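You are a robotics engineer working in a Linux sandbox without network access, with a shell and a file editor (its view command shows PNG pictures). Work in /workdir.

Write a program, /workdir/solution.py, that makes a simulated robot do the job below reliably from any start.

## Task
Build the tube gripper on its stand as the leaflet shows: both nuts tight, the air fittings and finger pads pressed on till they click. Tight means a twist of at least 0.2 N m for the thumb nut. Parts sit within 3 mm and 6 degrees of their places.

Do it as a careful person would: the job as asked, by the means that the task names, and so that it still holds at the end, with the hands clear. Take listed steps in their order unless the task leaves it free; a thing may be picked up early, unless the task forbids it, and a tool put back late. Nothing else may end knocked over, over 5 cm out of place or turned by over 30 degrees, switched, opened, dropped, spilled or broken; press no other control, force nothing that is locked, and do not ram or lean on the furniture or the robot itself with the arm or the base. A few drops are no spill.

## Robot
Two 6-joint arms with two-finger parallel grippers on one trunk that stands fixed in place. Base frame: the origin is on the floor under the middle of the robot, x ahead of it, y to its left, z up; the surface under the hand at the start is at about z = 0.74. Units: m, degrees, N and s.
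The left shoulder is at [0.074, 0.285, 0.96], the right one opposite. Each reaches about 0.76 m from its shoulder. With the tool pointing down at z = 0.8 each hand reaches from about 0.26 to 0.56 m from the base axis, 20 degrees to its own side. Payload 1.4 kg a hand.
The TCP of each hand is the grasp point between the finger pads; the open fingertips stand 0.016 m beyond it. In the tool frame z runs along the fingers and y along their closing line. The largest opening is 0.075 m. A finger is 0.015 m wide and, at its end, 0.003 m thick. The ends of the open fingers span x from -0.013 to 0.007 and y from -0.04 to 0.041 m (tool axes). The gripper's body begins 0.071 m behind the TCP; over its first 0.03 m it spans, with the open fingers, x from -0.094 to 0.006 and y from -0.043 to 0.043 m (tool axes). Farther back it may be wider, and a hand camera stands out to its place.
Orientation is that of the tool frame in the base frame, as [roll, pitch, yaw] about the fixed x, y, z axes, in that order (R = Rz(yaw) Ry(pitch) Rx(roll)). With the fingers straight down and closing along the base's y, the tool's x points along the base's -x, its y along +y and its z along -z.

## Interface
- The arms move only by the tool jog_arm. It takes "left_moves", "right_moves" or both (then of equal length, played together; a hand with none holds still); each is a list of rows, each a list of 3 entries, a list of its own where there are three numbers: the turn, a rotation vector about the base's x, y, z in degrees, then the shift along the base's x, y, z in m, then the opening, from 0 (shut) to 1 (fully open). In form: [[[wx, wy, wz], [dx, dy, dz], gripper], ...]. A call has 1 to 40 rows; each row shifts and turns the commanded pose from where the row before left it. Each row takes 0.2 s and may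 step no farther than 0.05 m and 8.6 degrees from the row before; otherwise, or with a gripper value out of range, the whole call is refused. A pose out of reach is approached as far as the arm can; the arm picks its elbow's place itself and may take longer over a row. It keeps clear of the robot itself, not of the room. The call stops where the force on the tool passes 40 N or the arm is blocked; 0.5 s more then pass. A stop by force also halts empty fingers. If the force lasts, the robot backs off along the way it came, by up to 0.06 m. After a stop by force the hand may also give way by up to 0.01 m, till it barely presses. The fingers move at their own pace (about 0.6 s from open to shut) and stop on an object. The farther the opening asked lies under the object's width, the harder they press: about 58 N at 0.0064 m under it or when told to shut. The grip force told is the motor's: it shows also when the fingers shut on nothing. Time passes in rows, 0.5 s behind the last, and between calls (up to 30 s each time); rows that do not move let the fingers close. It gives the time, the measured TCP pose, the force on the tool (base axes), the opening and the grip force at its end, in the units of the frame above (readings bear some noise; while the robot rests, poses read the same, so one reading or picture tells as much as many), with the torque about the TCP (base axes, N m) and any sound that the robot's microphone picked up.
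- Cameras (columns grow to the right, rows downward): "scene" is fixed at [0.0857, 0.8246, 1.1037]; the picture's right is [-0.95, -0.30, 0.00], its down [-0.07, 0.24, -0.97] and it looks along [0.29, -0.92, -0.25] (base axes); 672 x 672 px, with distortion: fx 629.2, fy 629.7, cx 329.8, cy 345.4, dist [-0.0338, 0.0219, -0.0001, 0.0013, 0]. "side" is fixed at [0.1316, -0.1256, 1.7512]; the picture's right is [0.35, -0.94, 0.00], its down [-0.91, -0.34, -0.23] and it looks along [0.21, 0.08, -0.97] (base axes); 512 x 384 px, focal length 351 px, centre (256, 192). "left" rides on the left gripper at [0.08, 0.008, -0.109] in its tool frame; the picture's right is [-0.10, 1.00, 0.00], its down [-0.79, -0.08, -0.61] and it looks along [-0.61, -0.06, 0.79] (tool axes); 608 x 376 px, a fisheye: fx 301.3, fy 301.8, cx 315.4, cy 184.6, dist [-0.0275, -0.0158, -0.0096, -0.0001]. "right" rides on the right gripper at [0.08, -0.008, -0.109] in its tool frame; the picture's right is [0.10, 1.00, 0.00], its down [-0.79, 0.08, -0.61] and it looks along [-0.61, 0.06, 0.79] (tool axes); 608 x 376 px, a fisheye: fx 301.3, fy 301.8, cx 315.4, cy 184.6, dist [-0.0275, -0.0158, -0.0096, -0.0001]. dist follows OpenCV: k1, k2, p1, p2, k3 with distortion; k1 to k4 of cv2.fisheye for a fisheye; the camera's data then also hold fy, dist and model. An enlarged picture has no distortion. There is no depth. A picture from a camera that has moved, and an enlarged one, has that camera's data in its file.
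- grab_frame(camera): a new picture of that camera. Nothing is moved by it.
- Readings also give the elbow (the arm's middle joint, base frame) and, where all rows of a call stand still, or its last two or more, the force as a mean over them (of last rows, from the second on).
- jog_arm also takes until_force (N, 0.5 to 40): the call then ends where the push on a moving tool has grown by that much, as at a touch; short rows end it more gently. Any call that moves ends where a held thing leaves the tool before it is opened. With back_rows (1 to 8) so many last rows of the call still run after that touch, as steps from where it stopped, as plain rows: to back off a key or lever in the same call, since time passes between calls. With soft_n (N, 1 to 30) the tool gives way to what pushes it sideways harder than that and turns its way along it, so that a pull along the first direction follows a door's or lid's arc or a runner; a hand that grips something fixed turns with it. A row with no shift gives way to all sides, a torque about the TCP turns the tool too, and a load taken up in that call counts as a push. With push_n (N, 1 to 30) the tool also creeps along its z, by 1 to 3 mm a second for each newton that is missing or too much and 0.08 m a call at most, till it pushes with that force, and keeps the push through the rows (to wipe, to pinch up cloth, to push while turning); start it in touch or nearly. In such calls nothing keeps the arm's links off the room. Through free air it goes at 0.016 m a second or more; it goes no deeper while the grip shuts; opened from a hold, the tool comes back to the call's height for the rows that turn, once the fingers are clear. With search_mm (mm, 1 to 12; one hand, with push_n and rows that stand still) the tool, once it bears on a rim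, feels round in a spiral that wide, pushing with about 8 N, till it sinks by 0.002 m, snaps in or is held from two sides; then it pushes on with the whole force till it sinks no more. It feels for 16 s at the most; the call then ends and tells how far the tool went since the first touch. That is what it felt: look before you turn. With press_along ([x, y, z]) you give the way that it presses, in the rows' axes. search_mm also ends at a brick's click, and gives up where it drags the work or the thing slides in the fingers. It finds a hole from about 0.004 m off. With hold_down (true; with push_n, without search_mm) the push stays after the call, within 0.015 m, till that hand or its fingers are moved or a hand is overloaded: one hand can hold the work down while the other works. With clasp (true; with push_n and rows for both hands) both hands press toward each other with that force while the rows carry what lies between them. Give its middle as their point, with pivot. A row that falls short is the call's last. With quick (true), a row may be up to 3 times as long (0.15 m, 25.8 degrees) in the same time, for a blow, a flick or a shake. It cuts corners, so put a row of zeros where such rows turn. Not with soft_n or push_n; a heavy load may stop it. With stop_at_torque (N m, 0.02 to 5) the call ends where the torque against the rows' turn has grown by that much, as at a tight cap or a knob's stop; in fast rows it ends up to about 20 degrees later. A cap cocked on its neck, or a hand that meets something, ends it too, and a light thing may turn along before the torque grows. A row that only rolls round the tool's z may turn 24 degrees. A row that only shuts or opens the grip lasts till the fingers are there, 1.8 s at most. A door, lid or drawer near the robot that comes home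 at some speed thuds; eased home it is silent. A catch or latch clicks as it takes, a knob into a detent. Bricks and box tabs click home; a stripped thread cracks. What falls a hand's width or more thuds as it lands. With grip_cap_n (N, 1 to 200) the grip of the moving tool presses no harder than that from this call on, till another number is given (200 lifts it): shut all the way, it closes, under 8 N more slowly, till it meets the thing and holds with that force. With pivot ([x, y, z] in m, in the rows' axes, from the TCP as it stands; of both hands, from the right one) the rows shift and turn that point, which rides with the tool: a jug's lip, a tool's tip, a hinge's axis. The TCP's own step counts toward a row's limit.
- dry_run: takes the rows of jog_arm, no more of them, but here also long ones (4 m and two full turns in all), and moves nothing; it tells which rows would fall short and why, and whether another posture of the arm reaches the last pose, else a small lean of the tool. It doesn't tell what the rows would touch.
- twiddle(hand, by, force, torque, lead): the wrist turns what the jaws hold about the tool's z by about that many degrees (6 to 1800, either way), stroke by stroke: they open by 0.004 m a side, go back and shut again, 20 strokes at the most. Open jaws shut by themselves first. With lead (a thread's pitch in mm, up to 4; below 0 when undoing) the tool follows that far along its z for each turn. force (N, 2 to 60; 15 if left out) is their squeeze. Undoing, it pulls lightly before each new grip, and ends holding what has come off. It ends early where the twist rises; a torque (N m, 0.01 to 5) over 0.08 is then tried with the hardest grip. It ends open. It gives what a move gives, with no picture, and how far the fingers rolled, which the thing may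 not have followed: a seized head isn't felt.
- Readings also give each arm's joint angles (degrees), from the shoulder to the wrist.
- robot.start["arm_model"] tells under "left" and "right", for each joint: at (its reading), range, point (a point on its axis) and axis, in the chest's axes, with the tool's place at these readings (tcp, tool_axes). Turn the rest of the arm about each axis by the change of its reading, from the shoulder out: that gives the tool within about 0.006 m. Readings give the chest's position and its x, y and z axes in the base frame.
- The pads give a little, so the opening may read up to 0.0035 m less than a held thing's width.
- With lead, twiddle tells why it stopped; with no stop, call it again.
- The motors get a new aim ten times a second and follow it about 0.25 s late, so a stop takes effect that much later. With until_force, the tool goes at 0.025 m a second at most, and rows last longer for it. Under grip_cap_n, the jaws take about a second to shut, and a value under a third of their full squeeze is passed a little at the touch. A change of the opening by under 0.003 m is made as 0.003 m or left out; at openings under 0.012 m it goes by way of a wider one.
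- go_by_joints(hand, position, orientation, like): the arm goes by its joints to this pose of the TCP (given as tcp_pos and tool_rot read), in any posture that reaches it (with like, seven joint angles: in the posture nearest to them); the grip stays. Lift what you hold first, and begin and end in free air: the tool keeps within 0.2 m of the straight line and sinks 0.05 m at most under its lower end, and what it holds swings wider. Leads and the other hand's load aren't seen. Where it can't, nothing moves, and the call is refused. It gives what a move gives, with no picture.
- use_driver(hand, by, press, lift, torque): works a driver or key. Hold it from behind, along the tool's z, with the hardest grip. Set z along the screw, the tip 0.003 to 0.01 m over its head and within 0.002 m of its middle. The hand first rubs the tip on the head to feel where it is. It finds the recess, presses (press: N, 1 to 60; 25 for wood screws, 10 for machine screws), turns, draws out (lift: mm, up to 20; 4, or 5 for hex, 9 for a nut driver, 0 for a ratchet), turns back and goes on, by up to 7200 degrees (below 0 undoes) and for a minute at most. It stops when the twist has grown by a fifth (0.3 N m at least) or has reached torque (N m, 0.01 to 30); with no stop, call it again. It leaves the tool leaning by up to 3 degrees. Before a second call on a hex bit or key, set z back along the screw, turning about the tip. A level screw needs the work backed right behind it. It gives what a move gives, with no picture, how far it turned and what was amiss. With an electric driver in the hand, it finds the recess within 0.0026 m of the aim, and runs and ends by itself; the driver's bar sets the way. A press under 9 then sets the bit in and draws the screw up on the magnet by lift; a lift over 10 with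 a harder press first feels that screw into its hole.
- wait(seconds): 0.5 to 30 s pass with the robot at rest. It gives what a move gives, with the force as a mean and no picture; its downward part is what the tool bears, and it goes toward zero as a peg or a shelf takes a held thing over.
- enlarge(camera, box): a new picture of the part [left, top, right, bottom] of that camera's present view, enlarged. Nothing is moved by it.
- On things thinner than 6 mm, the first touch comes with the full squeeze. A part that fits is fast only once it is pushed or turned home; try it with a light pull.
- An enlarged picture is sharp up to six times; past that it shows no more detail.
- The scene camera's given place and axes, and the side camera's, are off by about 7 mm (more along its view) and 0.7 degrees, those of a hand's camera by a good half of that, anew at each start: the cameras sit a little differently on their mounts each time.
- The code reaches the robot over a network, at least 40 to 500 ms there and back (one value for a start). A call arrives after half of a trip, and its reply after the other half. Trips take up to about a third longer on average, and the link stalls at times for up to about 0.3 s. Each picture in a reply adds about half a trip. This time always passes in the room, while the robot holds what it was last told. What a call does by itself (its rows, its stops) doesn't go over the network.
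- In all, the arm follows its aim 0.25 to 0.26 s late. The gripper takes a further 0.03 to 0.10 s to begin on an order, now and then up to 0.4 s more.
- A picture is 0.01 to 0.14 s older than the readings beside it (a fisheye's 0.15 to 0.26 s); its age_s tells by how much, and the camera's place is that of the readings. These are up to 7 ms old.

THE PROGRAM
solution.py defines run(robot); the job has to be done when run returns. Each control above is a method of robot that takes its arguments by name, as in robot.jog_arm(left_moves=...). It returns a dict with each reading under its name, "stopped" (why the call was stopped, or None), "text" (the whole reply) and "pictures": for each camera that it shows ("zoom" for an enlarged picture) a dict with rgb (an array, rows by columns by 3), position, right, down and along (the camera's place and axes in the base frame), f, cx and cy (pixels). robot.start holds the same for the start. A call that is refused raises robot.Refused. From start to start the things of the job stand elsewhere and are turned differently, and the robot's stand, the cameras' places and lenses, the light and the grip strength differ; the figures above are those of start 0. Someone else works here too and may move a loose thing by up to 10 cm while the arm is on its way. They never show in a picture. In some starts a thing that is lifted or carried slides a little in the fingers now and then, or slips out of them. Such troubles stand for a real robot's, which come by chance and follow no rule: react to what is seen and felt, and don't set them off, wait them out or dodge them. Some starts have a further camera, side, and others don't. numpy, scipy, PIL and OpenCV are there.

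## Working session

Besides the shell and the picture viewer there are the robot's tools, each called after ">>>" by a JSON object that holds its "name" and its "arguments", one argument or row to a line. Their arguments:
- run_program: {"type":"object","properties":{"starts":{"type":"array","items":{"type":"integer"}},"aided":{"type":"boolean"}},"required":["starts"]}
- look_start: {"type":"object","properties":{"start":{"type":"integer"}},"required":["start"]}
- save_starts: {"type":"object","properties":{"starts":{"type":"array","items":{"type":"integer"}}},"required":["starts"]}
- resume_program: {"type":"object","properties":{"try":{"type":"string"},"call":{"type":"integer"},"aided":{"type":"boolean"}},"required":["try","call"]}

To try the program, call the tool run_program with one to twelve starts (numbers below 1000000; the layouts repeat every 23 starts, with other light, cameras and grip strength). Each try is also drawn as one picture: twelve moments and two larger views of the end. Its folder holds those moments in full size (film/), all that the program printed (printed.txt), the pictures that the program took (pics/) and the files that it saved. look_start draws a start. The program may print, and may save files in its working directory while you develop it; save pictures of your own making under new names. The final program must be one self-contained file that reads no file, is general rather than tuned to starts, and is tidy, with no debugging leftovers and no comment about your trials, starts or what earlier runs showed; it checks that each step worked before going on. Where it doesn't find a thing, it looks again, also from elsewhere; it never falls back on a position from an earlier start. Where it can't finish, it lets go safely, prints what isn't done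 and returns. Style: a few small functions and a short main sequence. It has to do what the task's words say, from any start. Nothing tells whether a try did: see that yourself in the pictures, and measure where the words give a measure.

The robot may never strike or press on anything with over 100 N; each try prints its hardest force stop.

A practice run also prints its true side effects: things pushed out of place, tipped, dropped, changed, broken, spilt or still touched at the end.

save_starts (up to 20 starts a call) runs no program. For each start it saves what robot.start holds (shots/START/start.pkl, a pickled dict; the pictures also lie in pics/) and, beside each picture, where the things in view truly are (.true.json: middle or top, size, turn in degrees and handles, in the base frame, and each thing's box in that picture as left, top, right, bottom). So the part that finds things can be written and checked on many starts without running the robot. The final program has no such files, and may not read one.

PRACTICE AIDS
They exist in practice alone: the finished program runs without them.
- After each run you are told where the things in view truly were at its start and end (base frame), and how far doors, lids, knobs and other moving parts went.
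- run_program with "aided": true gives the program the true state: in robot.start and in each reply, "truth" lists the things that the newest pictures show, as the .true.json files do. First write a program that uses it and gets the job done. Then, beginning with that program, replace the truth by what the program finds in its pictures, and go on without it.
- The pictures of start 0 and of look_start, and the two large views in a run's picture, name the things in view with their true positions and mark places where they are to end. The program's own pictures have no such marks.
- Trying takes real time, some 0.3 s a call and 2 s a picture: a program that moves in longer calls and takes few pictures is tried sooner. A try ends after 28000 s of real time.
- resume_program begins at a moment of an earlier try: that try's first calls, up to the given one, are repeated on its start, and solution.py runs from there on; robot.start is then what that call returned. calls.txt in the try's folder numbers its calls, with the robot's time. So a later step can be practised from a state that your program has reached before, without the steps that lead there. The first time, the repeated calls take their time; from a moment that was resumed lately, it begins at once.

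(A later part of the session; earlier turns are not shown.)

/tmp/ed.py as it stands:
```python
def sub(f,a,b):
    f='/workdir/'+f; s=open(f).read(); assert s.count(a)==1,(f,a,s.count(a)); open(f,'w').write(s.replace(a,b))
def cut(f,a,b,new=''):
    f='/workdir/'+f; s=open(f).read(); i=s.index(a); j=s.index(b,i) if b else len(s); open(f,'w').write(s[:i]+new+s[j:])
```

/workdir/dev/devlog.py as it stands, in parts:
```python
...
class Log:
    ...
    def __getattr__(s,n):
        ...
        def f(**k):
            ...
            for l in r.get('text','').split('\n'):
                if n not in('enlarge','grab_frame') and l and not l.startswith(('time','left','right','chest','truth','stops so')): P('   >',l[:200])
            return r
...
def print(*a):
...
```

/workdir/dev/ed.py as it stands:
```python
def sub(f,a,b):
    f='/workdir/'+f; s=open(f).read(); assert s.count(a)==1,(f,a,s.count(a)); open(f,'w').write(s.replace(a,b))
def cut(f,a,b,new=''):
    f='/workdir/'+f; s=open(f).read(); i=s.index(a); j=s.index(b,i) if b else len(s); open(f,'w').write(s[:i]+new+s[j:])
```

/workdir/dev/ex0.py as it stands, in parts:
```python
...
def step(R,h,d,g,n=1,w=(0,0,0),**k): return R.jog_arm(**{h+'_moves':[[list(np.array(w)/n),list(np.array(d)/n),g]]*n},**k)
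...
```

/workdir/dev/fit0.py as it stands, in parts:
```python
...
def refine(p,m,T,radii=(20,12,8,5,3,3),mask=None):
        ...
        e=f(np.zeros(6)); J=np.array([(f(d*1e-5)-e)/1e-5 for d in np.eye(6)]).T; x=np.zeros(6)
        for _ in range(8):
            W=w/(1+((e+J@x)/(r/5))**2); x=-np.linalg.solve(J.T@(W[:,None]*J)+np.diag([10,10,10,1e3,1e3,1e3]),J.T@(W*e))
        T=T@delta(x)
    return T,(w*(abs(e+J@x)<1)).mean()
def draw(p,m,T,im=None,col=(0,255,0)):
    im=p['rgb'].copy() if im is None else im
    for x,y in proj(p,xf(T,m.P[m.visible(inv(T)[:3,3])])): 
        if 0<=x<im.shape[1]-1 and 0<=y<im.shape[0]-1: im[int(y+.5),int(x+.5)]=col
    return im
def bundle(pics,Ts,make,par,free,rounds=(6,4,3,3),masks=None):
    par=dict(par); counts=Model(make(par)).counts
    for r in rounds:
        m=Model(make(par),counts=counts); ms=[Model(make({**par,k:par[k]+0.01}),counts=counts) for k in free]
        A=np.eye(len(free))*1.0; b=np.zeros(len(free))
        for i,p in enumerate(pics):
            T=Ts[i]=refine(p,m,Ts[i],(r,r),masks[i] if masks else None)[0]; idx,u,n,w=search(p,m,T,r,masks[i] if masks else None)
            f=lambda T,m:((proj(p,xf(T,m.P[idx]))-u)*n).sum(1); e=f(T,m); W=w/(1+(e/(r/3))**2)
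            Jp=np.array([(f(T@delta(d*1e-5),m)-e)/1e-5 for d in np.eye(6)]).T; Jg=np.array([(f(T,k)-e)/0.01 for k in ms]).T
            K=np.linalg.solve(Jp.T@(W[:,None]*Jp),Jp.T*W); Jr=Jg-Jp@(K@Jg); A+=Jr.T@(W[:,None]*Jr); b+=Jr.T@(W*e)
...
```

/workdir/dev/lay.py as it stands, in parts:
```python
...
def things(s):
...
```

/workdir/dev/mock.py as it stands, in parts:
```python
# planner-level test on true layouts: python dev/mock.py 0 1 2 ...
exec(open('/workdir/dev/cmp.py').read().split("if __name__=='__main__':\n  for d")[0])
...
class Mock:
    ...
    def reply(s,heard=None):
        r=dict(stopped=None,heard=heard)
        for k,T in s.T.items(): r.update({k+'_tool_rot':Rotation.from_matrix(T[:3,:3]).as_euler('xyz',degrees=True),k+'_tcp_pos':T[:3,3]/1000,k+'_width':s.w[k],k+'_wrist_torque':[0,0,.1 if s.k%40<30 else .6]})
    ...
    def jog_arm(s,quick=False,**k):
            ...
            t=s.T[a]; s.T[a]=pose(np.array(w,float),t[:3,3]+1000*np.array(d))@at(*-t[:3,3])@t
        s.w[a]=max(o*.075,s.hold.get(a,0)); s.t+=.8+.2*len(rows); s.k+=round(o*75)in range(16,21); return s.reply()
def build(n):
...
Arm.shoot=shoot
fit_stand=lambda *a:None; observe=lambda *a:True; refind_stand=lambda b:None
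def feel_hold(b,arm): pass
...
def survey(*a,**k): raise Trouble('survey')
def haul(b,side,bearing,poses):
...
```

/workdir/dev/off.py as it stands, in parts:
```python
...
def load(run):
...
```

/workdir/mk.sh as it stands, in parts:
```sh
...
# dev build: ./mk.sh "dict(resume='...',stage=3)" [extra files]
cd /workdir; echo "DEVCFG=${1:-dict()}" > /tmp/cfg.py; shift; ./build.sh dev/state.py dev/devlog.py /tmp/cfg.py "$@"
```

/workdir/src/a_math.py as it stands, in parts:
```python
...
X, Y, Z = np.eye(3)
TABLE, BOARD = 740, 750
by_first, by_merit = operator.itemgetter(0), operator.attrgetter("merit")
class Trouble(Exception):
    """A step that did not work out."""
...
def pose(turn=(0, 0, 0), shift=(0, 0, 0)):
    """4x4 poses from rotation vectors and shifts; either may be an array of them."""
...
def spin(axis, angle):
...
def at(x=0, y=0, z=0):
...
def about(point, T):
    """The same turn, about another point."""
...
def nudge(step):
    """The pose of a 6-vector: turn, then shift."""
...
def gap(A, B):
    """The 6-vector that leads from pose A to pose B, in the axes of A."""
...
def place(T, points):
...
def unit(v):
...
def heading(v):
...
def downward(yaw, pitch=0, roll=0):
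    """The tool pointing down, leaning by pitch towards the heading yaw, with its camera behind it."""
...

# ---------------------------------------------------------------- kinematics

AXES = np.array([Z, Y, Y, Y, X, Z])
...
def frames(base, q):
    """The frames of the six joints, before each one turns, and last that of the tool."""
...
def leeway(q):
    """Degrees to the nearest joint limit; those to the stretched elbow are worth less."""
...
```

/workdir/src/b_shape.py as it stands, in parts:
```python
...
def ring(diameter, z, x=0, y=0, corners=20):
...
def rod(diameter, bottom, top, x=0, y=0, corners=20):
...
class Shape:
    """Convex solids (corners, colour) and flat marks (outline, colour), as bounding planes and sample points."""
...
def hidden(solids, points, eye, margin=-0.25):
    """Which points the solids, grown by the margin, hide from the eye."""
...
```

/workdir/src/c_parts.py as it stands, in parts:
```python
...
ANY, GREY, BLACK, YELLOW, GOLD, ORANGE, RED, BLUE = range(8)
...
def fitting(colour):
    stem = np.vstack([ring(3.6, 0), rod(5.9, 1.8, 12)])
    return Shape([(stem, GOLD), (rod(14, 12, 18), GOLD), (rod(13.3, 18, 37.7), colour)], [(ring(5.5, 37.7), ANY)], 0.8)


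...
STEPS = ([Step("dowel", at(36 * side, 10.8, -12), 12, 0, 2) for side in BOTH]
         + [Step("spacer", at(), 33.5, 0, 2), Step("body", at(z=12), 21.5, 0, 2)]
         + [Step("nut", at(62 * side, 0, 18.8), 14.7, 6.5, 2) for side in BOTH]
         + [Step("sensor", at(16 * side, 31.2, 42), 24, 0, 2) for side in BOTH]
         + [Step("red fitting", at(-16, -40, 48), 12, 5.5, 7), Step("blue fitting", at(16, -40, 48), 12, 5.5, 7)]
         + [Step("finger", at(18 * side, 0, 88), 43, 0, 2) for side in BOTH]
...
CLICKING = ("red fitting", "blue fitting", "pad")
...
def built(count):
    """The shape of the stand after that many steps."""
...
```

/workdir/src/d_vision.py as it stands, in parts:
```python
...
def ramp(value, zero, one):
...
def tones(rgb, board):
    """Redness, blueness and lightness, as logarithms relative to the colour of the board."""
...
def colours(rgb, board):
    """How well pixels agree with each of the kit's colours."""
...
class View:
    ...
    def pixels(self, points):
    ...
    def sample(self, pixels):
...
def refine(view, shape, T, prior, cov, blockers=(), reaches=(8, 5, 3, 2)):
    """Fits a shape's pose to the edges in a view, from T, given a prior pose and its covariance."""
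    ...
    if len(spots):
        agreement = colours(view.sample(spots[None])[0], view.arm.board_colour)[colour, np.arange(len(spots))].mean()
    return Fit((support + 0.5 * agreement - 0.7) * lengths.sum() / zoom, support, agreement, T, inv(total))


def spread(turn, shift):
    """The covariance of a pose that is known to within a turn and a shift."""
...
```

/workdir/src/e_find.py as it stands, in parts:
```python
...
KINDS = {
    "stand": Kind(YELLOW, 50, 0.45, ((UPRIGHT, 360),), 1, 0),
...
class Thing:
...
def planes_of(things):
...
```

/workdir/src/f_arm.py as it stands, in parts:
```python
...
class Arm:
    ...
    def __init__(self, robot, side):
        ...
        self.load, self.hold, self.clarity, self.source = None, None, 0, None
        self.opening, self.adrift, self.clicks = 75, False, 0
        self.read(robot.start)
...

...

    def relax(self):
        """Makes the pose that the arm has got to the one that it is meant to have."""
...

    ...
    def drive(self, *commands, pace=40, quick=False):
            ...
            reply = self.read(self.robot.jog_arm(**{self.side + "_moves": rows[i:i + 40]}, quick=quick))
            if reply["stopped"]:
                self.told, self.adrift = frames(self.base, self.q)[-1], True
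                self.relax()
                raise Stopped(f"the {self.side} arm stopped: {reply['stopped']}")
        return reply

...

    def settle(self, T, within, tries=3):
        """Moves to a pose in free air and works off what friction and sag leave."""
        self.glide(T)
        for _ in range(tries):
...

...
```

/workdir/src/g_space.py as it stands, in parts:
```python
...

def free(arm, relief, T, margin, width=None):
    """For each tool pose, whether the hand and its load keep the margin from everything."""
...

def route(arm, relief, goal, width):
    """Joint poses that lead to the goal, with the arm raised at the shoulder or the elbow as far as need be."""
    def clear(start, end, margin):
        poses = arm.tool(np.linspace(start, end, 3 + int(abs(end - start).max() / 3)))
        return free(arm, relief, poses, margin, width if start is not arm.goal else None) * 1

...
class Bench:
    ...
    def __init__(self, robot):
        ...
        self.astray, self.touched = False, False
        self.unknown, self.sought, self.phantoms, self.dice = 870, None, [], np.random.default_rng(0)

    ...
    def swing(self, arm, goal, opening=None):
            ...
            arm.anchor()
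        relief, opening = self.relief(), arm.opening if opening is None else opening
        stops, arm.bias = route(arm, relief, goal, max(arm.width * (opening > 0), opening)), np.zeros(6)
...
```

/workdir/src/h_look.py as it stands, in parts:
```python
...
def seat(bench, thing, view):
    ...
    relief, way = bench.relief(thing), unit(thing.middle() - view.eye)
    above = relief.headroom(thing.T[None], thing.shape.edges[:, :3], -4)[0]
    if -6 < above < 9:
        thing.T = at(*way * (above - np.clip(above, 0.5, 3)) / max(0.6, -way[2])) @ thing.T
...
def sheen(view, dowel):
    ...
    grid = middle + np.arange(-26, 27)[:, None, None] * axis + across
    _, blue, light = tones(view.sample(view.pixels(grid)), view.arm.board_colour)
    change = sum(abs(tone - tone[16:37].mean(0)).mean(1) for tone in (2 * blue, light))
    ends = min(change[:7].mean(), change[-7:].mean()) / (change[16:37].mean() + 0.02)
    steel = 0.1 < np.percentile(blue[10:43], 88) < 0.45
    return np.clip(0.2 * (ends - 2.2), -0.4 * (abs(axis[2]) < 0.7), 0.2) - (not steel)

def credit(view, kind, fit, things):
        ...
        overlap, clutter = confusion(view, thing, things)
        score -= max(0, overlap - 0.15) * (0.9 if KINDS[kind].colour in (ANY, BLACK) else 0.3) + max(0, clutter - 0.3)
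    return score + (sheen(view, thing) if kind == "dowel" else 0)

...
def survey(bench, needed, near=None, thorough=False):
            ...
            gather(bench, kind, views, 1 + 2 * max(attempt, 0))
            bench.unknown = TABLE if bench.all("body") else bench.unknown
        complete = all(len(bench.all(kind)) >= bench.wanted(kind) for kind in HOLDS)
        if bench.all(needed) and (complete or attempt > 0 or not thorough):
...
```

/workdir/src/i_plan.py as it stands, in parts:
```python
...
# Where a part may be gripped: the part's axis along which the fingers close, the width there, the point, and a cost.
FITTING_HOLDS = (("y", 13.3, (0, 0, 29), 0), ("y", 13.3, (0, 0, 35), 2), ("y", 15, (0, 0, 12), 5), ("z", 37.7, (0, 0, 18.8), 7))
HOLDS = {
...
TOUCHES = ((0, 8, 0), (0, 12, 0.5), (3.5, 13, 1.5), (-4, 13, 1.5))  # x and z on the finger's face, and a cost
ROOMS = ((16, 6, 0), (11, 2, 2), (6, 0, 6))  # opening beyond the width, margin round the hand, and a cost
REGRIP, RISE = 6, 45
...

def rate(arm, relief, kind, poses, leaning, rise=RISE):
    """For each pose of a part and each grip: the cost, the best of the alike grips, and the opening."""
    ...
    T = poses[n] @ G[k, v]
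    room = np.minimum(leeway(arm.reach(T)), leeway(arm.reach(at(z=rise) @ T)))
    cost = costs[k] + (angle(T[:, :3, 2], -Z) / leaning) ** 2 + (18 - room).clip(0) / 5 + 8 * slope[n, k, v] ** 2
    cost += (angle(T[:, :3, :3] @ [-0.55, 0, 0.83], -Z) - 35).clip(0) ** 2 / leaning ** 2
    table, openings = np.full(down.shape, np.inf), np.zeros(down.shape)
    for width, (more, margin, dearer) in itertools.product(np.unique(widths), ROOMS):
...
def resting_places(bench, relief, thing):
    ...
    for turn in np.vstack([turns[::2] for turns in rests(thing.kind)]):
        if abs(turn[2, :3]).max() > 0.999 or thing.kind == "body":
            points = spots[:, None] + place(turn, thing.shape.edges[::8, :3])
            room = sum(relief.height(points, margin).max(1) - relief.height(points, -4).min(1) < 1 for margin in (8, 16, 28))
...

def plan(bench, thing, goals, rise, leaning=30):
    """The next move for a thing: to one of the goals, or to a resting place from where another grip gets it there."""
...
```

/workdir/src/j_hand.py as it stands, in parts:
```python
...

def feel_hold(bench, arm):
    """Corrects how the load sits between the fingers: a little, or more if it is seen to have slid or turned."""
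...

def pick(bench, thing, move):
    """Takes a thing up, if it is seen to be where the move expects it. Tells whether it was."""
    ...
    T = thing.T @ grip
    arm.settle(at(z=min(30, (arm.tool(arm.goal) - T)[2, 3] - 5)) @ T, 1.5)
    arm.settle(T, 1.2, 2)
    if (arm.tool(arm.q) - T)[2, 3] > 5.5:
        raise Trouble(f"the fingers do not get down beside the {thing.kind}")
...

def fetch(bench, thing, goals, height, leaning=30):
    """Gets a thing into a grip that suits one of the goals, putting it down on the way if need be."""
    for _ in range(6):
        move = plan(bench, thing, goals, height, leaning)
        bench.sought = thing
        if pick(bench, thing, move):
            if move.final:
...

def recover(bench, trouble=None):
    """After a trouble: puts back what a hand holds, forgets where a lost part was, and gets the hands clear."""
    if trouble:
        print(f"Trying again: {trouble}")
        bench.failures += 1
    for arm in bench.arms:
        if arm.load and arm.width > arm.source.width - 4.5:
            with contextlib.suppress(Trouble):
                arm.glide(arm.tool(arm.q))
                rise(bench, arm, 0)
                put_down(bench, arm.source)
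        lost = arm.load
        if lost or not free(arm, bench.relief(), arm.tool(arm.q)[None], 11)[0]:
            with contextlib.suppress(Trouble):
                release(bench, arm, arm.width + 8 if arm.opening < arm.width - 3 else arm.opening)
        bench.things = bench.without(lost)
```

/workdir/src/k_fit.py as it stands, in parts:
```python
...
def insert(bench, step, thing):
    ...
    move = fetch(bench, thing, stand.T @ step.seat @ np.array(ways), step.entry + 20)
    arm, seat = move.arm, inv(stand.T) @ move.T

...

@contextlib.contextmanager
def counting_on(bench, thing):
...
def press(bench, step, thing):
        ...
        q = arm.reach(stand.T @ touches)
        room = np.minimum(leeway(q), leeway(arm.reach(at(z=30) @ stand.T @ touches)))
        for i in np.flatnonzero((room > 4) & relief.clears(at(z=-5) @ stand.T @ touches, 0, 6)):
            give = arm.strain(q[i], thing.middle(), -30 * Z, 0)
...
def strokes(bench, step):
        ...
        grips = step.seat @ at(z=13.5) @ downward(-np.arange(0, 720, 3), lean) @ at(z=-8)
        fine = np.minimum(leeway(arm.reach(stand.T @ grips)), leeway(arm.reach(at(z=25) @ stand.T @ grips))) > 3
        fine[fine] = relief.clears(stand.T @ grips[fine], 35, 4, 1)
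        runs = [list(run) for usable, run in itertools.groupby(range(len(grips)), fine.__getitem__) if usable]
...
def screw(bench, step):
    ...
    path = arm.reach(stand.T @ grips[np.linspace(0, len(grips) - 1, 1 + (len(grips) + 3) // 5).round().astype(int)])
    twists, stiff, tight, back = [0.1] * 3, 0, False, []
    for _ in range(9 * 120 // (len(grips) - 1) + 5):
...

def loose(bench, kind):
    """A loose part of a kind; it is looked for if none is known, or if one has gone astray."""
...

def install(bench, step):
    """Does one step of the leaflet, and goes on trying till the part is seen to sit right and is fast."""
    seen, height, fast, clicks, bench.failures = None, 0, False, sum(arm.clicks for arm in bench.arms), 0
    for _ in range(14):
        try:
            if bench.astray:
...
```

```bash
cd /workdir && cp -r src src_036 && python - <<'E'
exec(open('/workdir/dev/ed.py').read())
sub('src/a_math.py','''# ---------------------------------------------------------------- kinematics
''','''def lifted(T, height):
    """Tool poses raised by a height in the plane of the fingers, which so slide past what lies between them."""
    closing = T[..., :3, 1]
    up = Z - closing * closing[..., 2:].clip(-0.7, 0.7)
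    return pose(shift=np.asarray(height)[..., None] * up / up[..., 2:]) @ T


# ---------------------------------------------------------------- kinematics
''')
sub('src/c_parts.py','''    return Shape([(stem, GOLD), (rod(14, 12, 18), GOLD), (rod(13.3, 18, 37.7), colour)], [(ring(5.5, 37.7), ANY)], 0.8)''',
'''    return Shape([(stem, GOLD), (rod(14.4, 12, 18), GOLD), (rod(13.7, 18, 37.6), colour)], [(ring(4.9, 37.7), ANY)], 0.8)''')
sub('src/d_vision.py','''        agreement = colours(view.sample(spots[None])[0], view.arm.board_colour)[colour, np.arange(len(spots))].mean()
''','''        votes = colours(view.sample(spots[None])[0], view.arm.board_colour)[colour, np.arange(len(spots))]
        agreement = min(votes.mean(), 0.2 + votes[colour == colour.max()].mean() + (shape.radius > 50))
''')
sub('src/f_arm.py','''            if reply["stopped"]:
''','''            if reply["stopped"] or "out of reach" in reply["text"]:
''')
sub('src/f_arm.py','''{reply['stopped']}")''','''{reply['stopped'] or 'out of reach'}")''')
sub('src/f_arm.py','''self.opening, self.adrift, self.clicks = 75, False, 0''','''self.opening, self.adrift, self.clicks, self.mishaps = 75, False, 0, []''')
sub('src/f_arm.py','''    def relax(self):''','''    def holds(self):
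        return self.load and self.width > self.source.width - 4.5

    def relax(self):''')
sub('src/f_arm.py','''    def settle(self, T, within, tries=3):
        """Moves to a pose in free air and works off what friction and sag leave."""
        self.glide(T)''','''    def settle(self, T, within, tries=3, pace=20):
        """Moves to a pose in free air and works off what friction and sag leave."""
        self.glide(T, pace)''')
cut('src/g_space.py','def free(','def route(','''def free(arm, relief, T, margin, *widths):
    """For each tool pose, whether the load and the hand, at any opening between the widths, keep the margin."""
    least, most = (end(widths or [arm.width]) for end in (min, max))
    fine = np.all([relief.clears(T, width, margin, margin) for width in (*np.arange(least, most - 4, 14), most)], 0)
    return fine & (relief.headroom(T @ arm.hold, arm.load.shape.edges[::3, :3], margin) > margin) if arm.load else fine


''')
sub('src/g_space.py','''margin, width if start is not arm.goal else None) * 1''','''margin, width) * 1''')
cut('src/g_space.py','''        relief, opening = self.relief(), arm.opening if''',None,'''        relief, change = self.relief(), [] if opening in (None, arm.opening) else [opening]
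        early = bool(change and free(arm, relief, arm.tool(arm.q)[None], 4, arm.width, opening)[0])
        stops, arm.bias = route(arm, relief, goal, opening if early else arm.width), np.zeros(6)
        arm.drive(*change * early, *map(arm.command, stops), *change * (not early), pace=30 if arm.load else 45)
        arm.goal = goal


''')
sub('src/g_space.py','self.unknown, self.sought, self.phantoms, self.dice = 870,','self.unknown, self.sought, self.phantoms, self.dice = TALLEST,')
sub('src/a_math.py','TABLE, BOARD = 740, 750','TABLE, BOARD, TALLEST = 740, 750, 870')
sub('src/h_look.py','''    above = relief.headroom(thing.T[None], thing.shape.edges[:, :3], -4)[0]
''','''    racked = 11 < relief.height(thing.middle()) - BOARD < 16 and abs(thing.T[2, 2]) > 0.95
    above = (Relief((), BOARD) if racked else relief).headroom(thing.T[None], thing.shape.edges[:, :3], -4)[0]
''')
sub('src/h_look.py','''    _, blue, light = tones(view.sample(view.pixels(grid)), view.arm.board_colour)''','''    red, blue, light = tones(view.sample(view.pixels(grid)), view.arm.board_colour)''')
sub('src/h_look.py','''    steel = 0.1 < np.percentile(blue[10:43], 88) < 0.45
    return np.clip(0.2 * (ends - 2.2), -0.4 * (abs(axis[2]) < 0.7), 0.2) - (not steel)''','''    bluest = np.percentile(blue[10:43], 98)
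    unlike = 0.5 * ramp(bluest, 0.25, 0.17) + (bluest > 0.47 or np.median(red[10:43]) < -0.25)
    return np.clip(0.2 * (ends - 2.2), -0.4 * (abs(axis[2]) < 0.7), 0.2) - unlike''')
sub('src/h_look.py','''        score -= max(0, overlap - 0.15) * (0.9 if KINDS[kind].colour in (ANY, BLACK) else 0.3) + max(0, clutter - 0.3)
''','''        plain = KINDS[kind].colour in (ANY, BLACK) and fit.support < 0.75
        score -= max(0, overlap - 0.15) * (0.9 if plain else 0.3) + max(0, clutter - 0.3)
''')
sub('src/h_look.py','''            bench.unknown = TABLE if bench.all("body") else bench.unknown
''','''            bench.unknown = TABLE if len(bench.all("body")) >= bench.wanted("body") else TALLEST
''')
# plan
sub('src/i_plan.py','''(("y", 13.3, (0, 0, 29), 0), ("y", 13.3, (0, 0, 35), 2),''','''(("y", 13.7, (0, 0, 29), 0), ("y", 13.7, (0, 0, 35), 2),''')
sub('src/i_plan.py','ROOMS = ((16, 6, 0), (11, 2, 2), (6, 0, 6))','ROOMS = ((16, 6, 0), (11, 2, 2), (5, 2, 6), (4, 0, 9))')
sub('src/i_plan.py','''    room = np.minimum(leeway(arm.reach(T)), leeway(arm.reach(at(z=rise) @ T)))
''','''    room = elbow_room(arm, relief, T, rise)
''')
sub('src/i_plan.py','''    table, openings = np.full''','''    for old in arm.mishaps:
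        cost += 4 * (norm((T - old)[:, :3, 3], axis=1) < 70) * (norm((T - old)[:, :3, :3], axis=(1, 2)) < 0.5)
    table, openings = np.full''')
sub('src/i_plan.py','''def rate(arm''','''def elbow_room(arm, relief, T, rise):
    """The joints' leeway at tool poses and that far above them; none where the wrist's motor would touch something."""
    q = arm.reach(T)
    room = leeway(q)
    i = np.flatnonzero(room > 0)
    motor = (arm.footing @ frames(arm.base, q[i])[4] @ [-65, 0, 0, 1])[:, :3]
    room[i] = np.minimum(room[i], leeway(arm.reach(lifted(T[i], rise)))) * (motor[:, 2] - relief.height(motor, 38) > 40)
    return room


def rate(arm''')
sub('src/i_plan.py','''        if abs(turn[2, :3]).max() > 0.999 or thing.kind == "body":
''','''        topples = thing.kind in ("dowel", "sensor") and abs(turn[2, 2]) > 0.5
        if (abs(turn[2, :3]).max() > 0.999 or thing.kind == "body") and not topples:
''')
sub('src/i_plan.py','def plan(bench, thing, goals, rise, leaning=30):','def plan(bench, thing, goals, rise, leaning):')
# hand
cut('src/j_hand.py','def feel_hold(','def pick(','''def show_load(bench, arm, least):
    """A view of the load, from at least that much higher, where nothing stands between it and the camera."""
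    solids, corners = planes_of(bench.without(arm.load)), arm.load.shape.corners
    poses = lifted(arm.tool(arm.goal), np.arange(least, 70, 12))
    for T in poses[leeway(arm.reach(poses)) > 0]:
        if not hidden(solids, place(T @ arm.hold, corners), (T @ arm.mount)[:3, 3], 2).any():
            if norm(T - arm.tool(arm.goal)) > 1:
                arm.glide(T)
            break
    view = arm.shoot(arm.load.middle(), arm.load.shape.radius + 8)
    if not arm.holds():
        raise Trouble(f"the {arm.load.kind} slipped out")
    return view


def feel_hold(bench, arm):
    """Corrects how the load sits between the fingers: a little, or more if two views show it slid or turned."""
    thing, others, view = arm.load, bench.without(arm.load), show_load(bench, arm, 0)
    about_tool = gap(arm.hold, about(10 * Z, nudge(np.eye(6) / 1e3)) @ arm.hold) * 1e3
    cov = about_tool.T @ spread([0.7, 1.2, 0.7], [1.5, 0.5, 1.5]) @ about_tool
    fit = match(view, thing, others, 6, cov / (12 if arm.clarity else 1))
    for turns, lead in (([0], 0.05), (range(-30, 31, 10), 0.12)):
        if fit.support < 0.93 * (arm.clarity or 0.8) - lead + 0.05:
            poses = view.tool @ about(10 * Z, spin(Y, np.array(turns))) @ arm.hold
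            other = max((match(view, Thing(thing.kind, T), others, 12, 10 * cov) for T in poses), key=by_merit)
            fit = other if other.support > fit.support + lead and plausible(thing.kind, other) else fit
    sight, shift = unit(thing.middle() - view.eye), thing.middle(fit.T) - thing.middle()
    end_on = 0.75 * ramp(abs(sight @ thing.T[:3, 2]), 0.85, 0.94)  # then the picture tells little of the distance
    hold = inv(view.tool) @ at(*-end_on * sight * (sight @ shift)) @ fit.T
    seen = fit.support > max(0.3, 0.75 * arm.clarity) and fit.colour > 0.35
    if plausible(thing.kind, fit) and norm(np.cross(sight, shift)) > 2:
        holds, view = np.array([arm.hold, inv(view.tool) @ fit.T]), show_load(bench, arm, 12)
        old, new = (refine(view, thing.shape, T, T, cov / 12, (), (5, 3, 2)) for T in view.tool @ holds)
        seen = new.merit > old.merit or norm(thing.middle(new.T) - thing.middle(old.T)) < 1
    if seen:
        arm.hold, thing.T, arm.clarity = hold, view.tool @ hold, arm.clarity or fit.support


def above(bench, arm, T, least, *widths):
    """The pose at least that far above a tool pose from which hand and load can move off, or the highest in reach."""
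    poses = lifted(T, np.arange(0, 130, 5))
    poses = poses[:max(1, np.cumprod(leeway(arm.reach(poses)) > [-9] + [0] * 25).sum())]
    fine = free(arm, bench.relief(), poses, 12, *widths) & (poses[:, 2, 3] > T[2, 3] + least - 1)
    return poses[fine.argmax() if fine.any() else -1]


def approach(bench, arm, T, least, *opening):
    """Takes the arm to above a tool pose."""
    bench.travel(arm, arm.reach(above(bench, arm, T, least, *opening)), *opening)


def rise(bench, arm, least=25):
    """Goes up till the hand can move off and, if it is empty, shut."""
    arm.glide(above(bench, arm, arm.tool(arm.goal), least, arm.width, arm.width if arm.load else 0))


''')
sub('src/j_hand.py','''    arm.settle(at(z=min(30, (arm.tool(arm.goal) - T)[2, 3] - 5)) @ T, 1.5)
    arm.settle(T, 1.2, 2)
''','''    arm.settle(lifted(T, min(30, (arm.tool(arm.goal) - T)[2, 3] - 5)), 1.5)
    arm.settle(T, 1.2, 2, 6)
''')
sub('src/j_hand.py','''def fetch(bench, thing, goals, height, leaning=30):
    """Gets a thing into a grip that suits one of the goals, putting it down on the way if need be."""
    for _ in range(6):
        move = plan(bench, thing, goals, height, leaning)
        bench.sought = thing
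''','''def fetch(bench, thing, goals, height, leaning=27):
    """Gets a thing into a grip that suits one of the goals, putting it down on the way if need be."""
    bench.sought = thing
    for _ in range(6):
        move = plan(bench, thing, goals, height, leaning)
''')
cut('src/j_hand.py','def recover(',None,'''def recover(bench, trouble=None):
    """After a trouble: puts back what a hand holds, gets the hands clear, and forgets a part that gave trouble."""
    doubtful = bench.sought if trouble else None
    if trouble:
        print(f"Trying again: {trouble}")
        bench.failures += 1
    for arm in bench.arms:
        arm.mishaps.append(arm.tool(arm.q))
        if arm.holds():
            with contextlib.suppress(Trouble):
                arm.glide(arm.tool(arm.q))
                rise(bench, arm, 0)
                put_down(bench, arm.source)
                doubtful = None
        if arm.load or not free(arm, bench.relief(), arm.tool(arm.q)[None], 11)[0]:
            with contextlib.suppress(Trouble):
                release(bench, arm, arm.width + 8 if arm.opening < arm.width - 3 else arm.opening)
    if doubtful in bench.things:
        bench.things.remove(doubtful)
        bench.phantoms += [doubtful] * (doubtful.kind in ("dowel", "finger"))
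        bench.unknown = TALLEST if doubtful.kind == "body" else bench.unknown


''')
# fit
cut('src/k_fit.py','    arm, seat = move.arm, inv(stand.T) @ move.T','@contextlib.contextmanager','''    arm, seat, slack = move.arm, inv(stand.T) @ move.T, 0  # slack: how much higher than thought the rim was felt

    def tool(height, offset=(0, 0)):
        return stand.T @ at(*offset, height + slack) @ seat @ inv(arm.hold)

    def push(height, offset, force, pace=4):
        """Pushes the part down towards a height, and tells at which it ends."""
        with contextlib.suppress(Stopped):
            arm.glide(tool(height, offset), pace, -force * Z)
        if not arm.holds():
            raise Trouble(f"the {step.kind} slipped out")
        return (thing.middle(inv(stand.T) @ arm.under_load() @ arm.hold) - thing.middle(seat))[2] - slack

    approach(bench, arm, tool(step.entry), 15)
    watch(bench, arm, step)
    bench.touched = True
    sight = unit((inv(stand.T) @ tool(0) @ arm.mount - seat)[:3, 3])
    axes = spin(Z, heading(sight))[:2, :2] * [1.2 + 0.6 * norm(sight[:2]) ** 2, 1.2]
    for count, offset in enumerate(TAPS @ axes.T):
        if not any(TAPS[count]):
            arm.glide(tool(step.entry + 15))
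            feel_hold(bench, arm)
            if not bench.relief().clears(tool(step.proud)[None], move.release, 0, -3)[0]:
                raise Trouble(f"the {step.kind} has slid too far in the fingers")
            arm.settle(tool(step.entry + 7), 1.5, 1)
            watch(bench, arm, step, 3)
        arm.settle(tool(step.entry + (6 if any(TAPS[count]) else 3), offset), 0.8)
        height = push(step.entry - 9, offset, step.push)
        if height < step.entry - 3.5:
            break
        slack = np.clip(slack + height - step.entry, slack, 6)
    else:
        raise Trouble(f"the {step.kind} does not go in")
    for more, shake in zip((3, 4, 5, 6, 6), SHAKES):
        before, height = height, push(step.proud - 2, offset + shake, step.push + more)
        if height < step.proud + (3.5 if height > before - 1 else 1.5):
            break
    height = push(max(height, 0), offset, step.push, 12)
    if step.kind in CLICKING:
        push_home(arm, 26)
    elif height + slack > step.entry - 3.5:
        raise Trouble(f"the {step.kind} jams")
    push(height + (arm.under_load() - tool(height))[2, 3], offset, 0, 12)
    bench.things.remove(thing)
    with counting_on(bench, thing):
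        release(bench, arm, move.release)


''')
sub('src/k_fit.py','''        room = np.minimum(leeway(q), leeway(arm.reach(at(z=30) @ stand.T @ touches)))
''','''        room = elbow_room(arm, relief, stand.T @ touches, 30)
''')
sub('src/k_fit.py','''        fine = np.minimum(leeway(arm.reach(stand.T @ grips)), leeway(arm.reach(at(z=25) @ stand.T @ grips))) > 3
''','''        fine = elbow_room(arm, relief, stand.T @ grips, 25) > 3
''')
cut('src/k_fit.py','    twists, stiff, tight, back =','def loose(','''    twists, stiff, firm, stroke = [0.1] * 3, 0, 0, path[:1]
    for _ in range(9 * 120 // (len(grips) - 1) + 12):
        back, stroke = [arm.command(q) for q in stroke[::-1]], path[:2] if stiff else path
        try:
            turn = [arm.command(q, -2 * Z) for q in stroke]
            reply = arm.drive(arm.command(arm.q), 35, *back, 35, 16 if stiff else 20, *turn, quick=not stiff)
            twists.append(reply[arm.side + "_wrist_torque"][2])
            twist = twists[-1] - min(np.median(twists), 0.12)
            stiff, firm = (stiff + 1, firm + (twist > max(0.22, 0.36 - 0.02 * stiff))) if twist > 0.1 else (0, 0)
        except Stopped:
            stiff += 1
        if firm > 1 and stiff > 2:
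            break
    release(bench, arm, 35)
    return firm > 1


''')
sub('src/k_fit.py','''    for _ in range(14):
''','''    for arm in bench.arms:
        arm.mishaps = []
    for _ in range(14):
''')
E
grep -n "height" src/k_fit.py | head -40
```

```text
32:    def tool(height, offset=(0, 0)):
33:        return stand.T @ at(*offset, height + slack) @ seat @ inv(arm.hold)
35:    def push(height, offset, force, pace=4):
36:        """Pushes the part down towards a height, and tells at which it ends."""
38:            arm.glide(tool(height, offset), pace, -force * Z)
57:        height = push(step.entry - 9, offset, step.push)
58:        if height < step.entry - 3.5:
60:        slack = np.clip(slack + height - step.entry, slack, 6)
64:        before, height = height, push(step.proud - 2, offset + shake, step.push + more)
65:        if height < step.proud + (3.5 if height > before - 1 else 1.5):
67:    height = push(max(height, 0), offset, step.push, 12)
70:    elif height + slack > step.entry - 3.5:
72:    push(height + (arm.under_load() - tool(height))[2, 3], offset, 0, 12)
186:    seen, height, fast, clicks, bench.failures = None, 0, False, sum(arm.clicks for arm in bench.arms), 0
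195:                height = seen and (inv(bench.one("stand").T @ step.seat) @ seen.T)[2, 3]
197:            if seen and height < 2.5 + 1.5 * clicked and (fast or clicked or not step.proud):
204:            elif height > step.proud + 4.5 or not step.proud:
211:                fast = height < 2.5
```

```bash
cd /workdir && python - <<'E'
exec(open('/workdir/dev/ed.py').read())
sub('src/k_fit.py','''    elif height + slack > step.entry - 3.5:
        raise Trouble(f"the {step.kind} jams")
    push(height + (arm.under_load() - tool(height))[2, 3], offset, 0, 12)
''','''    elif push(height, offset, 0, 12) + slack > step.entry - 3.5:
        raise Trouble(f"the {step.kind} jams")
''')
cut('src/k_fit.py','def loose(','def install(','''def retrieve(bench):
    """Looks for the part that was last taken in hand, if it has gone astray."""
    last, bench.sought = bench.sought, None
    if last and last not in bench.things:
        survey(bench, last.kind, last.middle() * [1, 1, 0] + BOARD * Z)


def loose(bench, kind):
    """A loose part of a kind; it is looked for if none is known."""
    retrieve(bench)
    if not bench.all(kind):
        survey(bench, kind)
    return bench.all(kind)[bench.failures % len(bench.all(kind))]


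''')
cut('src/l_haul.py','''    for _ in range(6):
        now =''',None,'''    for _ in range(8):
        try:
            if bench.astray:
                refind_stand(bench)
            retrieve(bench)
            now = awkwardness(bench, bench.one("stand").T)
            cost, side, bearing, poses = plan_haul(bench) if now > 2.5 else (np.inf, 0, 0, ())
            if cost > now:
                return
            for thing in in_the_way(bench, poses):
                set_aside(bench, thing, poses)
            bench.sought, bench.astray = None, True
            haul(bench, side, bearing, poses)
        except Trouble as trouble:
            recover(bench, trouble)


''')
sub('dev/mock.py',"r=dict(stopped=None,heard=heard)","r=dict(stopped=None,heard=heard,text='')")
sub('dev/mock.py',"refind_stand=lambda b:None","refind_stand=lambda b:setattr(b,'astray',False)")
sub('dev/mock.py',"in range(16,21); return","in (16,20); return")
sub('dev/devlog.py',"not l.startswith(('time','left','right','chest','truth','stops so'))","not l.startswith(('time','left_','right_','left joints','right joints','chest','truth','stops so'))")
E
head -5 dev/p1.py | cut -c1-200; (python dev/mock.py 0 1 2 3 4 5 6 7 8 9 > /tmp/a.txt & python dev/mock.py 10 11 12 13 14 15 16 17 18 19 > /tmp/b.txt; wait); cat /tmp/a.txt /tmp/b.txt | cut -c1-520
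```

```text
import sys,time; src=''.join(open(f'/workdir/src/{f}').read() for f in sorted(__import__('os').listdir('/workdir/src')) if f.endswith('.py')); exec(compile(src,'lib','exec'))
np.set_printoptions(suppress=True,precision=2,linewidth=190)
import pickle
class FR:
    def __init__(s,n=0): s.start=pickle.load(open(f'/workdir/shots/{n}/start.pkl','rb'))
0 783s cpu57 awk0.6 awk0.6 |dow l15/15 |dow r0/0 |spa r15/15 |bod l15/15 |nut r29/15> l45/45 [l60° lean20] |nut r15/15 [r60° lean20] |sen r15/15 |sen r15/15 |red l20/15>~ r45/45 |blu r14/15> l45/45 |fin r30/30 |fin l30/30 |pad r30/60 |pad l0/0> r45/45
1 721s cpu46 awk8.0 HAULl(150,40) HAULl(200,80) awk0.0 |dow l0/0 |dow l0/0 |spa l8/0 |bod l45/45 |nut l0/0 [l87° lean0] |nut l15/15 [l120° lean50] |sen l15/15 |sen l60/60 |red r14/15> l45/45 |blu l15/0>~ l45/45 |fin l15/15 |fin l0/0 |pad l45/45> l15/15 |pad l45/45>~ l45/45
2 675s cpu52 awk0.0 awk0.0 |dow l0/0 |dow l15/15 |spa l10/0 |bod l15/15 |nut l15/15 [l21° lean10] |nut l0/0 [l132° lean20] |sen l0/0 |sen l0/0 |red r46/45 |blu l15/15> l45/45 |fin l0/0 |fin l0/0 |pad r0/0>~ r45/45> l45/45 |pad l15/15> l30/60
3 772s cpu47 awk5.6 HAULl(130,140) awk0.0 |dow r30/30 |dow l0/0 |spa l12/0 |bod l30/30> l15/15 |nut l43/0>~ l45/45 [l90° lean10] |nut l3/60 [l87° lean0] |sen l30/30 |sen l30/30 |red r5/15> l45/45 |blu l31/60 |fin l30/30 |fin l30/30 |pad l0/0> l45/45 |pad r30/30>~ r30/60
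4 837s cpu49 awk20.9 r0/0 l0/0 HAULl(150,190) awk0.0 |dow l0/0 |dow l0/0 |spa l9/0 |bod l30/30> l15/15 |nut l21/30 [l84° lean10] |nut r15/15 [l81° lean0] |sen r45/45>~ l45/45 |sen r15/15 |red r31/60 |blu r31/60 |fin r0/0> l45/45 |fin l15/15 |pad l0/0 |pad l0/0> r30/60
5 424s cpu27 awk6.1 l1/0 l0/0 HAULl(170,120) awk0.1 |dow l45/45 |dow l0/0 |spa l7/0> l0/0 |bod l30/30 |nut l15/15 [l66° lean0] |nut l0/0 [l66° lean20] |sen <no grip gets the sensor to its place> <survey> FAIL the sensor could not be fitted
6 838s cpu52 awk17.9 l15/15 l45/45 l0/0 HAULl(130,190) awk0.0 |dow l0/0 |dow l45/45 |spa l0/0 |bod l15/15 |nut l0/0 [l87° lean0] |nut l0/0 [l66° lean20] |sen l15/15 |sen l45/45 |red r14/15> l45/45 |blu r14/15> l45/45 |fin l45/45 |fin r15/15> l45/45 |pad l0/0> l45/45 |pad r15/15>~ l45/45
7 811s cpu34 awk0.0 awk0.0 |dow r0/0 |dow l0/0 |spa l9/15> l0/0 |bod l0/0 |nut r30/15> l45/45 [l90° lean0] |nut r0/0 [r75° lean10] |sen r30/30 |sen r30/30 |red r45/45> l45/45 |blu r46/45 |fin l15/15 |fin l0/0 |pad r0/0> r45/45 |pad l45/45> r45/45
8 691s cpu31 awk1.5 awk1.5 |dow r45/45 |dow l30/30 |spa l0/0 |bod l30/14> l59/15 |nut l0/0 [l63° lean10] |nut r36/30 [l48° lean10] |sen l15/15 |sen r60/60 |red r31/60 |blu r31/60 |fin l15/15 |fin l30/30 |pad l30/60 |pad l15/15
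9 826s cpu58 awk4.1 r60/30>~ r0/0 HAULl(200,100) awk0.0 |dow l15/15 |dow r30/60 |spa l0/0> l0/0 |bod l30/30> l15/15 |nut l30/30 [l84° lean0] |nut l15/15 [l111° lean50] |sen l30/30 |sen l30/30 |red l31/60 |blu r16/15> l45/45 |fin l15/15 |fin l30/30>~ l45/45 |pad l0/0> l30/60 |pad l30/60
10 727s cpu59 awk0.0 awk0.0 |dow l0/0 |dow l30/30> l30/60 |spa l9/0 |bod l0/0 |nut l0/0 [l78° lean10] |nut l15/15 [l84° lean0] |sen l15/15 |sen l15/15 |red r28/30> l45/45 |blu l22/75 |fin l15/15 |fin l15/15 |pad l45/45 |pad l30/30>~ r45/45> l30/60
11 763s cpu49 awk2.5 awk2.5 |dow l15/15 |dow l45/45 |spa l10/0 |bod l67/60 |nut l45/45 [l60° lean10] |nut l15/15 [l48° lean10] |sen r60/30> l45/45 |sen r60/60 |red l30/0>~ l45/45 |blu r15/0>~ l45/45 |fin l15/15 |fin l30/30 |pad r45/45> l30/30 |pad r45/45> l30/60
12 707s cpu48 awk0.0 awk0.0 |dow l0/0 |dow l30/30 |spa l0/0 |bod l15/15 |nut l30/30 [l84° lean20] |nut l0/0 [l99° lean10] |sen l15/15 |sen l15/15 |red r14/15> l45/45 |blu r31/60 |fin l15/15 |fin l15/15 |pad l0/0>~ l30/60 |pad r45/45> l15/15
13 529s cpu31 awk7.9 l0/0 l15/15 r0/0 HAULl(150,140) awk0.1 |dow r30/30 |dow r15/15 |spa l15/15 |bod l52/60> l15/15 |nut r45/15> l45/45 [l84° lean0] |nut r15/15 [l69° lean10] |sen <no grip gets the sensor to its place> <survey> FAIL the sensor could not be fitted
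14 829s cpu44 awk1.7 awk1.7 |dow l0/0 |dow r15/15 |spa l18/15 |bod l39/39> l21/30 |nut l0/0 [l57° lean10] |nut l33/60 [l48° lean10] |sen r60/30> l45/45 |sen r60/60 |red r19/0> l45/45 |blu r29/30> l45/45 |fin l30/30 |fin r30/30 |pad l0/0> l45/45 |pad r45/45>~ r30/30
15 840s cpu55 awk26.1 l45/6>~ l6/6 l0/0 l0/0 l0/0 l1/0 HAULl(160,200) awk1.1 |dow l15/15 |dow l0/0 |spa l19/0>~ l15/15 |bod l36/15 |nut l15/15 [l42° lean10] |nut l0/0 [l108° lean50] |sen r60/60 |sen r45/45 |red r14/15> l45/45 |blu l30/60 |fin l15/15 |fin l15/15 |pad l0/0> l45/45 |pad l45/45> l15/15
16 771s cpu41 awk0.0 awk0.0 |dow l0/0 |dow r30/30 |spa l0/0 |bod l54/54> l21/30 |nut l15/15 [l78° lean20] |nut r15/15 [l90° lean0] |sen l15/15 |sen l15/15 |red r14/15> l45/45 |blu l1/0> l45/45 |fin l15/15 |fin r45/45 |pad l45/45 |pad r15/15> r30/60
17 765s cpu44 awk0.0 awk0.0 |dow l30/30>~ l30/60 |dow l0/0 |spa l7/0 |bod l46/46> l1/1> l59/15 |nut l0/0 [l84° lean10] |nut l0/0 [l93° lean10] |sen l15/15 |sen l15/15 |red r29/30> l45/45 |blu l31/60 |fin l15/15 |fin l15/15 |pad l0/0>~ l45/45 |pad l0/0> r30/60
18 749s cpu45 awk25.4 l31/30 HAULl(130,190) awk1.2 |dow l45/45 |dow l15/15 |spa l11/0 |bod l30/30> l15/15 |nut l0/0 [l81° lean0] |nut l0/0 [l87° lean0] |sen l30/30 |sen l45/45 |red r45/45 |blu l31/60 |fin r30/30 |fin l15/15 |pad r15/15> r45/45 |pad l45/45> l15/15
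19 455s cpu40 awk6.2 l0/0 l0/0 r0/0 HAULl(160,120) awk0.1 |dow r45/45 |dow l0/0 |spa l0/0 |bod l24/15 |nut l45/45 [l87° lean0] |nut l15/15 [l69° lean10] |sen <no grip gets the sensor to its place> <survey> FAIL the sensor could not be fitted
```

```bash
cd /workdir && python - <<'E'
exec(open('/workdir/dev/ed.py').read())
sub('src/i_plan.py','''        topples = thing.kind in ("dowel", "sensor") and abs(turn[2, 2]) > 0.5
        if (abs(turn[2, :3]).max() > 0.999 or thing.kind == "body") and not topples:
''','''        if abs(turn[2, :3]).max() > 0.999 or thing.kind == "body":
''')
sub('src/i_plan.py','''    for old in arm.mishaps:''','''    cost += 2 * abs(poses[n, 2, 2]) * (kind in ("dowel", "sensor"))  # on end they topple easily
    for old in arm.mishaps:''')
E
cat > /tmp/t.py <<'E'
exec(open('/workdir/dev/mock.py').read().split("if __name__=='__main__':\n  for n in")[0])
for n in (2,11,15,14,8):
  r,b=build(n); bring_near(b); b.done=4; b.one('stand').shape=built(4); b.things=[t for t in b.things if t.kind not in('dowel','spacer','body','nut')]
  stand=b.one('stand'); relief=b.relief()
  for step in STEPS[4:6]:
    o=[]
    for arm,lean in itertools.product(b.arms,range(-60,61,10)):
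        g = step.seat @ at(z=13.5) @ downward(-np.arange(0, 360, 3), lean) @ at(z=-8)
        a=elbow_room(arm, relief, stand.T @ g, 25) > 3; c=relief.clears(stand.T @ g, 35, 4, 1); l=leeway(arm.reach(stand.T@g))>3
        c2=Relief(b.all('stand')).clears(stand.T @ g, 35, 4, 1); c3=relief.clears(stand.T @ g, 32, 2, 1)
        if (a&c).sum()>3: o.append(f'{arm.side[0]}{lean}:{3*(a&c).sum()}/{3*(l&c).sum()}/{3*(a&c2).sum()}/{3*(a&c3).sum()}')
    builtins.print(n,stand.T[:3,3].round(),heading(stand.T[:3,0]).round(),' '.join(o))
E
python /tmp/t.py & python dev/mock.py 5 13 19 | cut -c1-420; wait
```

```text
2 [345. 272. 781.] 3.0 l-50:18/18/60/36 l-40:27/27/72/42 l-30:33/33/72/45 l-20:30/30/51/51 l-10:24/24/27/33 l60:15/15/57/27 r60:21/21/72/24
2 [345. 272. 781.] 3.0 l-40:18/27/18/30 l-30:54/69/54/69 l-20:135/135/135/150 l-10:117/117/117/135 l0:87/87/87/108 l10:57/57/57/63
11 [517. 140. 781.] -91.0 l-50:36/36/36/36 l-40:39/42/39/39 l-30:45/48/45/45 l-20:48/51/48/48 l-10:63/69/63/63 l0:57/57/57/63 l10:39/39/39/45 l30:18/18/18/21 l40:45/51/45/51 l50:72/72/72/78 l60:84/84/84/87
11 [517. 140. 781.] -91.0 l-40:33/33/33/33 l-30:33/36/33/33 l-20:33/36/33/33 l-10:36/39/36/36 l0:36/45/36/39 l10:51/51/51/66 l50:27/30/27/33 l60:42/42/42/48 r40:36/39/36/39 r50:72/72/72/78 r60:90/90/90/96
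15 [463.  95. 781.] -166.0 l-40:15/18/15/21 l-30:18/21/18/24 l-20:21/24/21/27 l-10:18/21/18/21 l0:15/24/15/18 l10:45/45/45/60 l60:12/15/12/18
15 [463.  95. 781.] -166.0 l-50:21/21/48/24 l-40:54/57/54/54 l-30:63/63/63/66 l-20:54/54/54/63 l-10:42/42/42/51 l0:27/27/27/33 l30:15/15/15/15 l40:57/57/57/72 l50:111/111/111/111 l60:114/114/114/117 r-50:24/24/24/24 r-40:30/30/30/30 r-30:33/33/33/33 r-20:30/33/30/30 r-10:33/36/33/33 r0:27/27/27/30 r30:15/15/15/15 r40:57/57/57/72 r50:111/114/111/114 r60:120/123/120/126
14 [472.  67. 781.] -89.0 l-50:39/42/39/39 l-40:45/48/45/45 l-30:51/54/51/51 l-20:60/66/60/60 l-10:60/60/60/69 l0:45/45/45/51 l10:24/24/24/30 l30:21/21/21/21 l40:51/51/51/69 l50:90/90/90/96 l60:96/96/96/99
14 [472.  67. 781.] -89.0 l-50:27/27/27/27 l-40:30/30/30/30 l-30:30/33/30/30 l-20:33/36/33/33 l-10:30/33/30/33 l0:24/33/24/30 l10:51/51/51/66 l50:21/21/21/24 l60:30/30/30/36 r-40:27/27/27/27 r-30:30/30/30/30 r-20:30/33/30/30 r-10:30/33/30/30 r0:30/33/30/30 r30:18/18/18/21 r40:63/63/63/75 r50:90/93/90/93 r60:99/102/99/105
8 [487. 103. 781.] -92.0 l-50:39/42/39/39 l-40:45/48/45/45 l-30:51/54/51/51 l-20:57/63/57/57 l-10:66/66/66/75 l0:51/51/51/60 l10:33/33/33/42 l30:21/21/21/21 l40:54/54/54/57 l50:84/84/84/87 l60:90/90/90/93
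8 [487. 103. 781.] -92.0 l-50:30/30/30/30 l-40:33/33/33/33 l-30:36/36/36/36 l-20:39/42/39/39 l-10:42/45/42/42 l0:45/54/45/51 l10:51/51/51/57 l50:30/30/30/36 l60:36/39/36/42 r-40:18/18/18/18 r-30:18/18/18/18 r-20:15/18/15/15 r-10:12/15/12/12 r30:21/21/21/21 r40:51/51/51/60 r50:87/90/87/93 r60:99/99/99/105
5 773s cpu80 awk6.1 l1/0 l0/0 HAULl(170,120) awk0.1 |dow l45/45 |dow l0/0 |spa l7/0> l0/0 |bod l30/30 |nut l15/15 [l66° lean0] |nut l0/0 [l66° lean20] |sen l30/30> l15/15 |sen l30/30 |red l0/0> l45/45 |blu r32/30>~ l45/45 |fin l30/30 |fin l15/15 |pad l45/45 |pad l0/0> l45/45
13 900s cpu70 awk7.9 l0/0 l15/15 r0/0 HAULl(150,140) awk0.1 |dow r30/30 |dow r15/15 |spa l15/15 |bod l52/60> l15/15 |nut r45/15> l45/45 [l84° lean0] |nut r15/15 [l69° lean10] |sen r15/15> l15/15 |sen r0/0> l15/15 |red l30/0>~ l45/45 |blu r16/15>~ l45/45 |fin r30/30 |fin r30/30 |pad l45/45 |pad l45/45
19 846s cpu50 awk6.2 l0/0 l0/0 r0/0 HAULl(160,120) awk0.1 |dow r45/45 |dow l0/0 |spa l0/0 |bod l24/15 |nut l45/45 [l87° lean0] |nut l15/15 [l69° lean10] |sen r30/30> l15/15 |sen r30/30> l15/15 |red r1/0> l45/45 |blu l46/45 |fin l30/30 |fin l45/45 |pad l0/0> l45/45 |pad r15/15> l45/45
```

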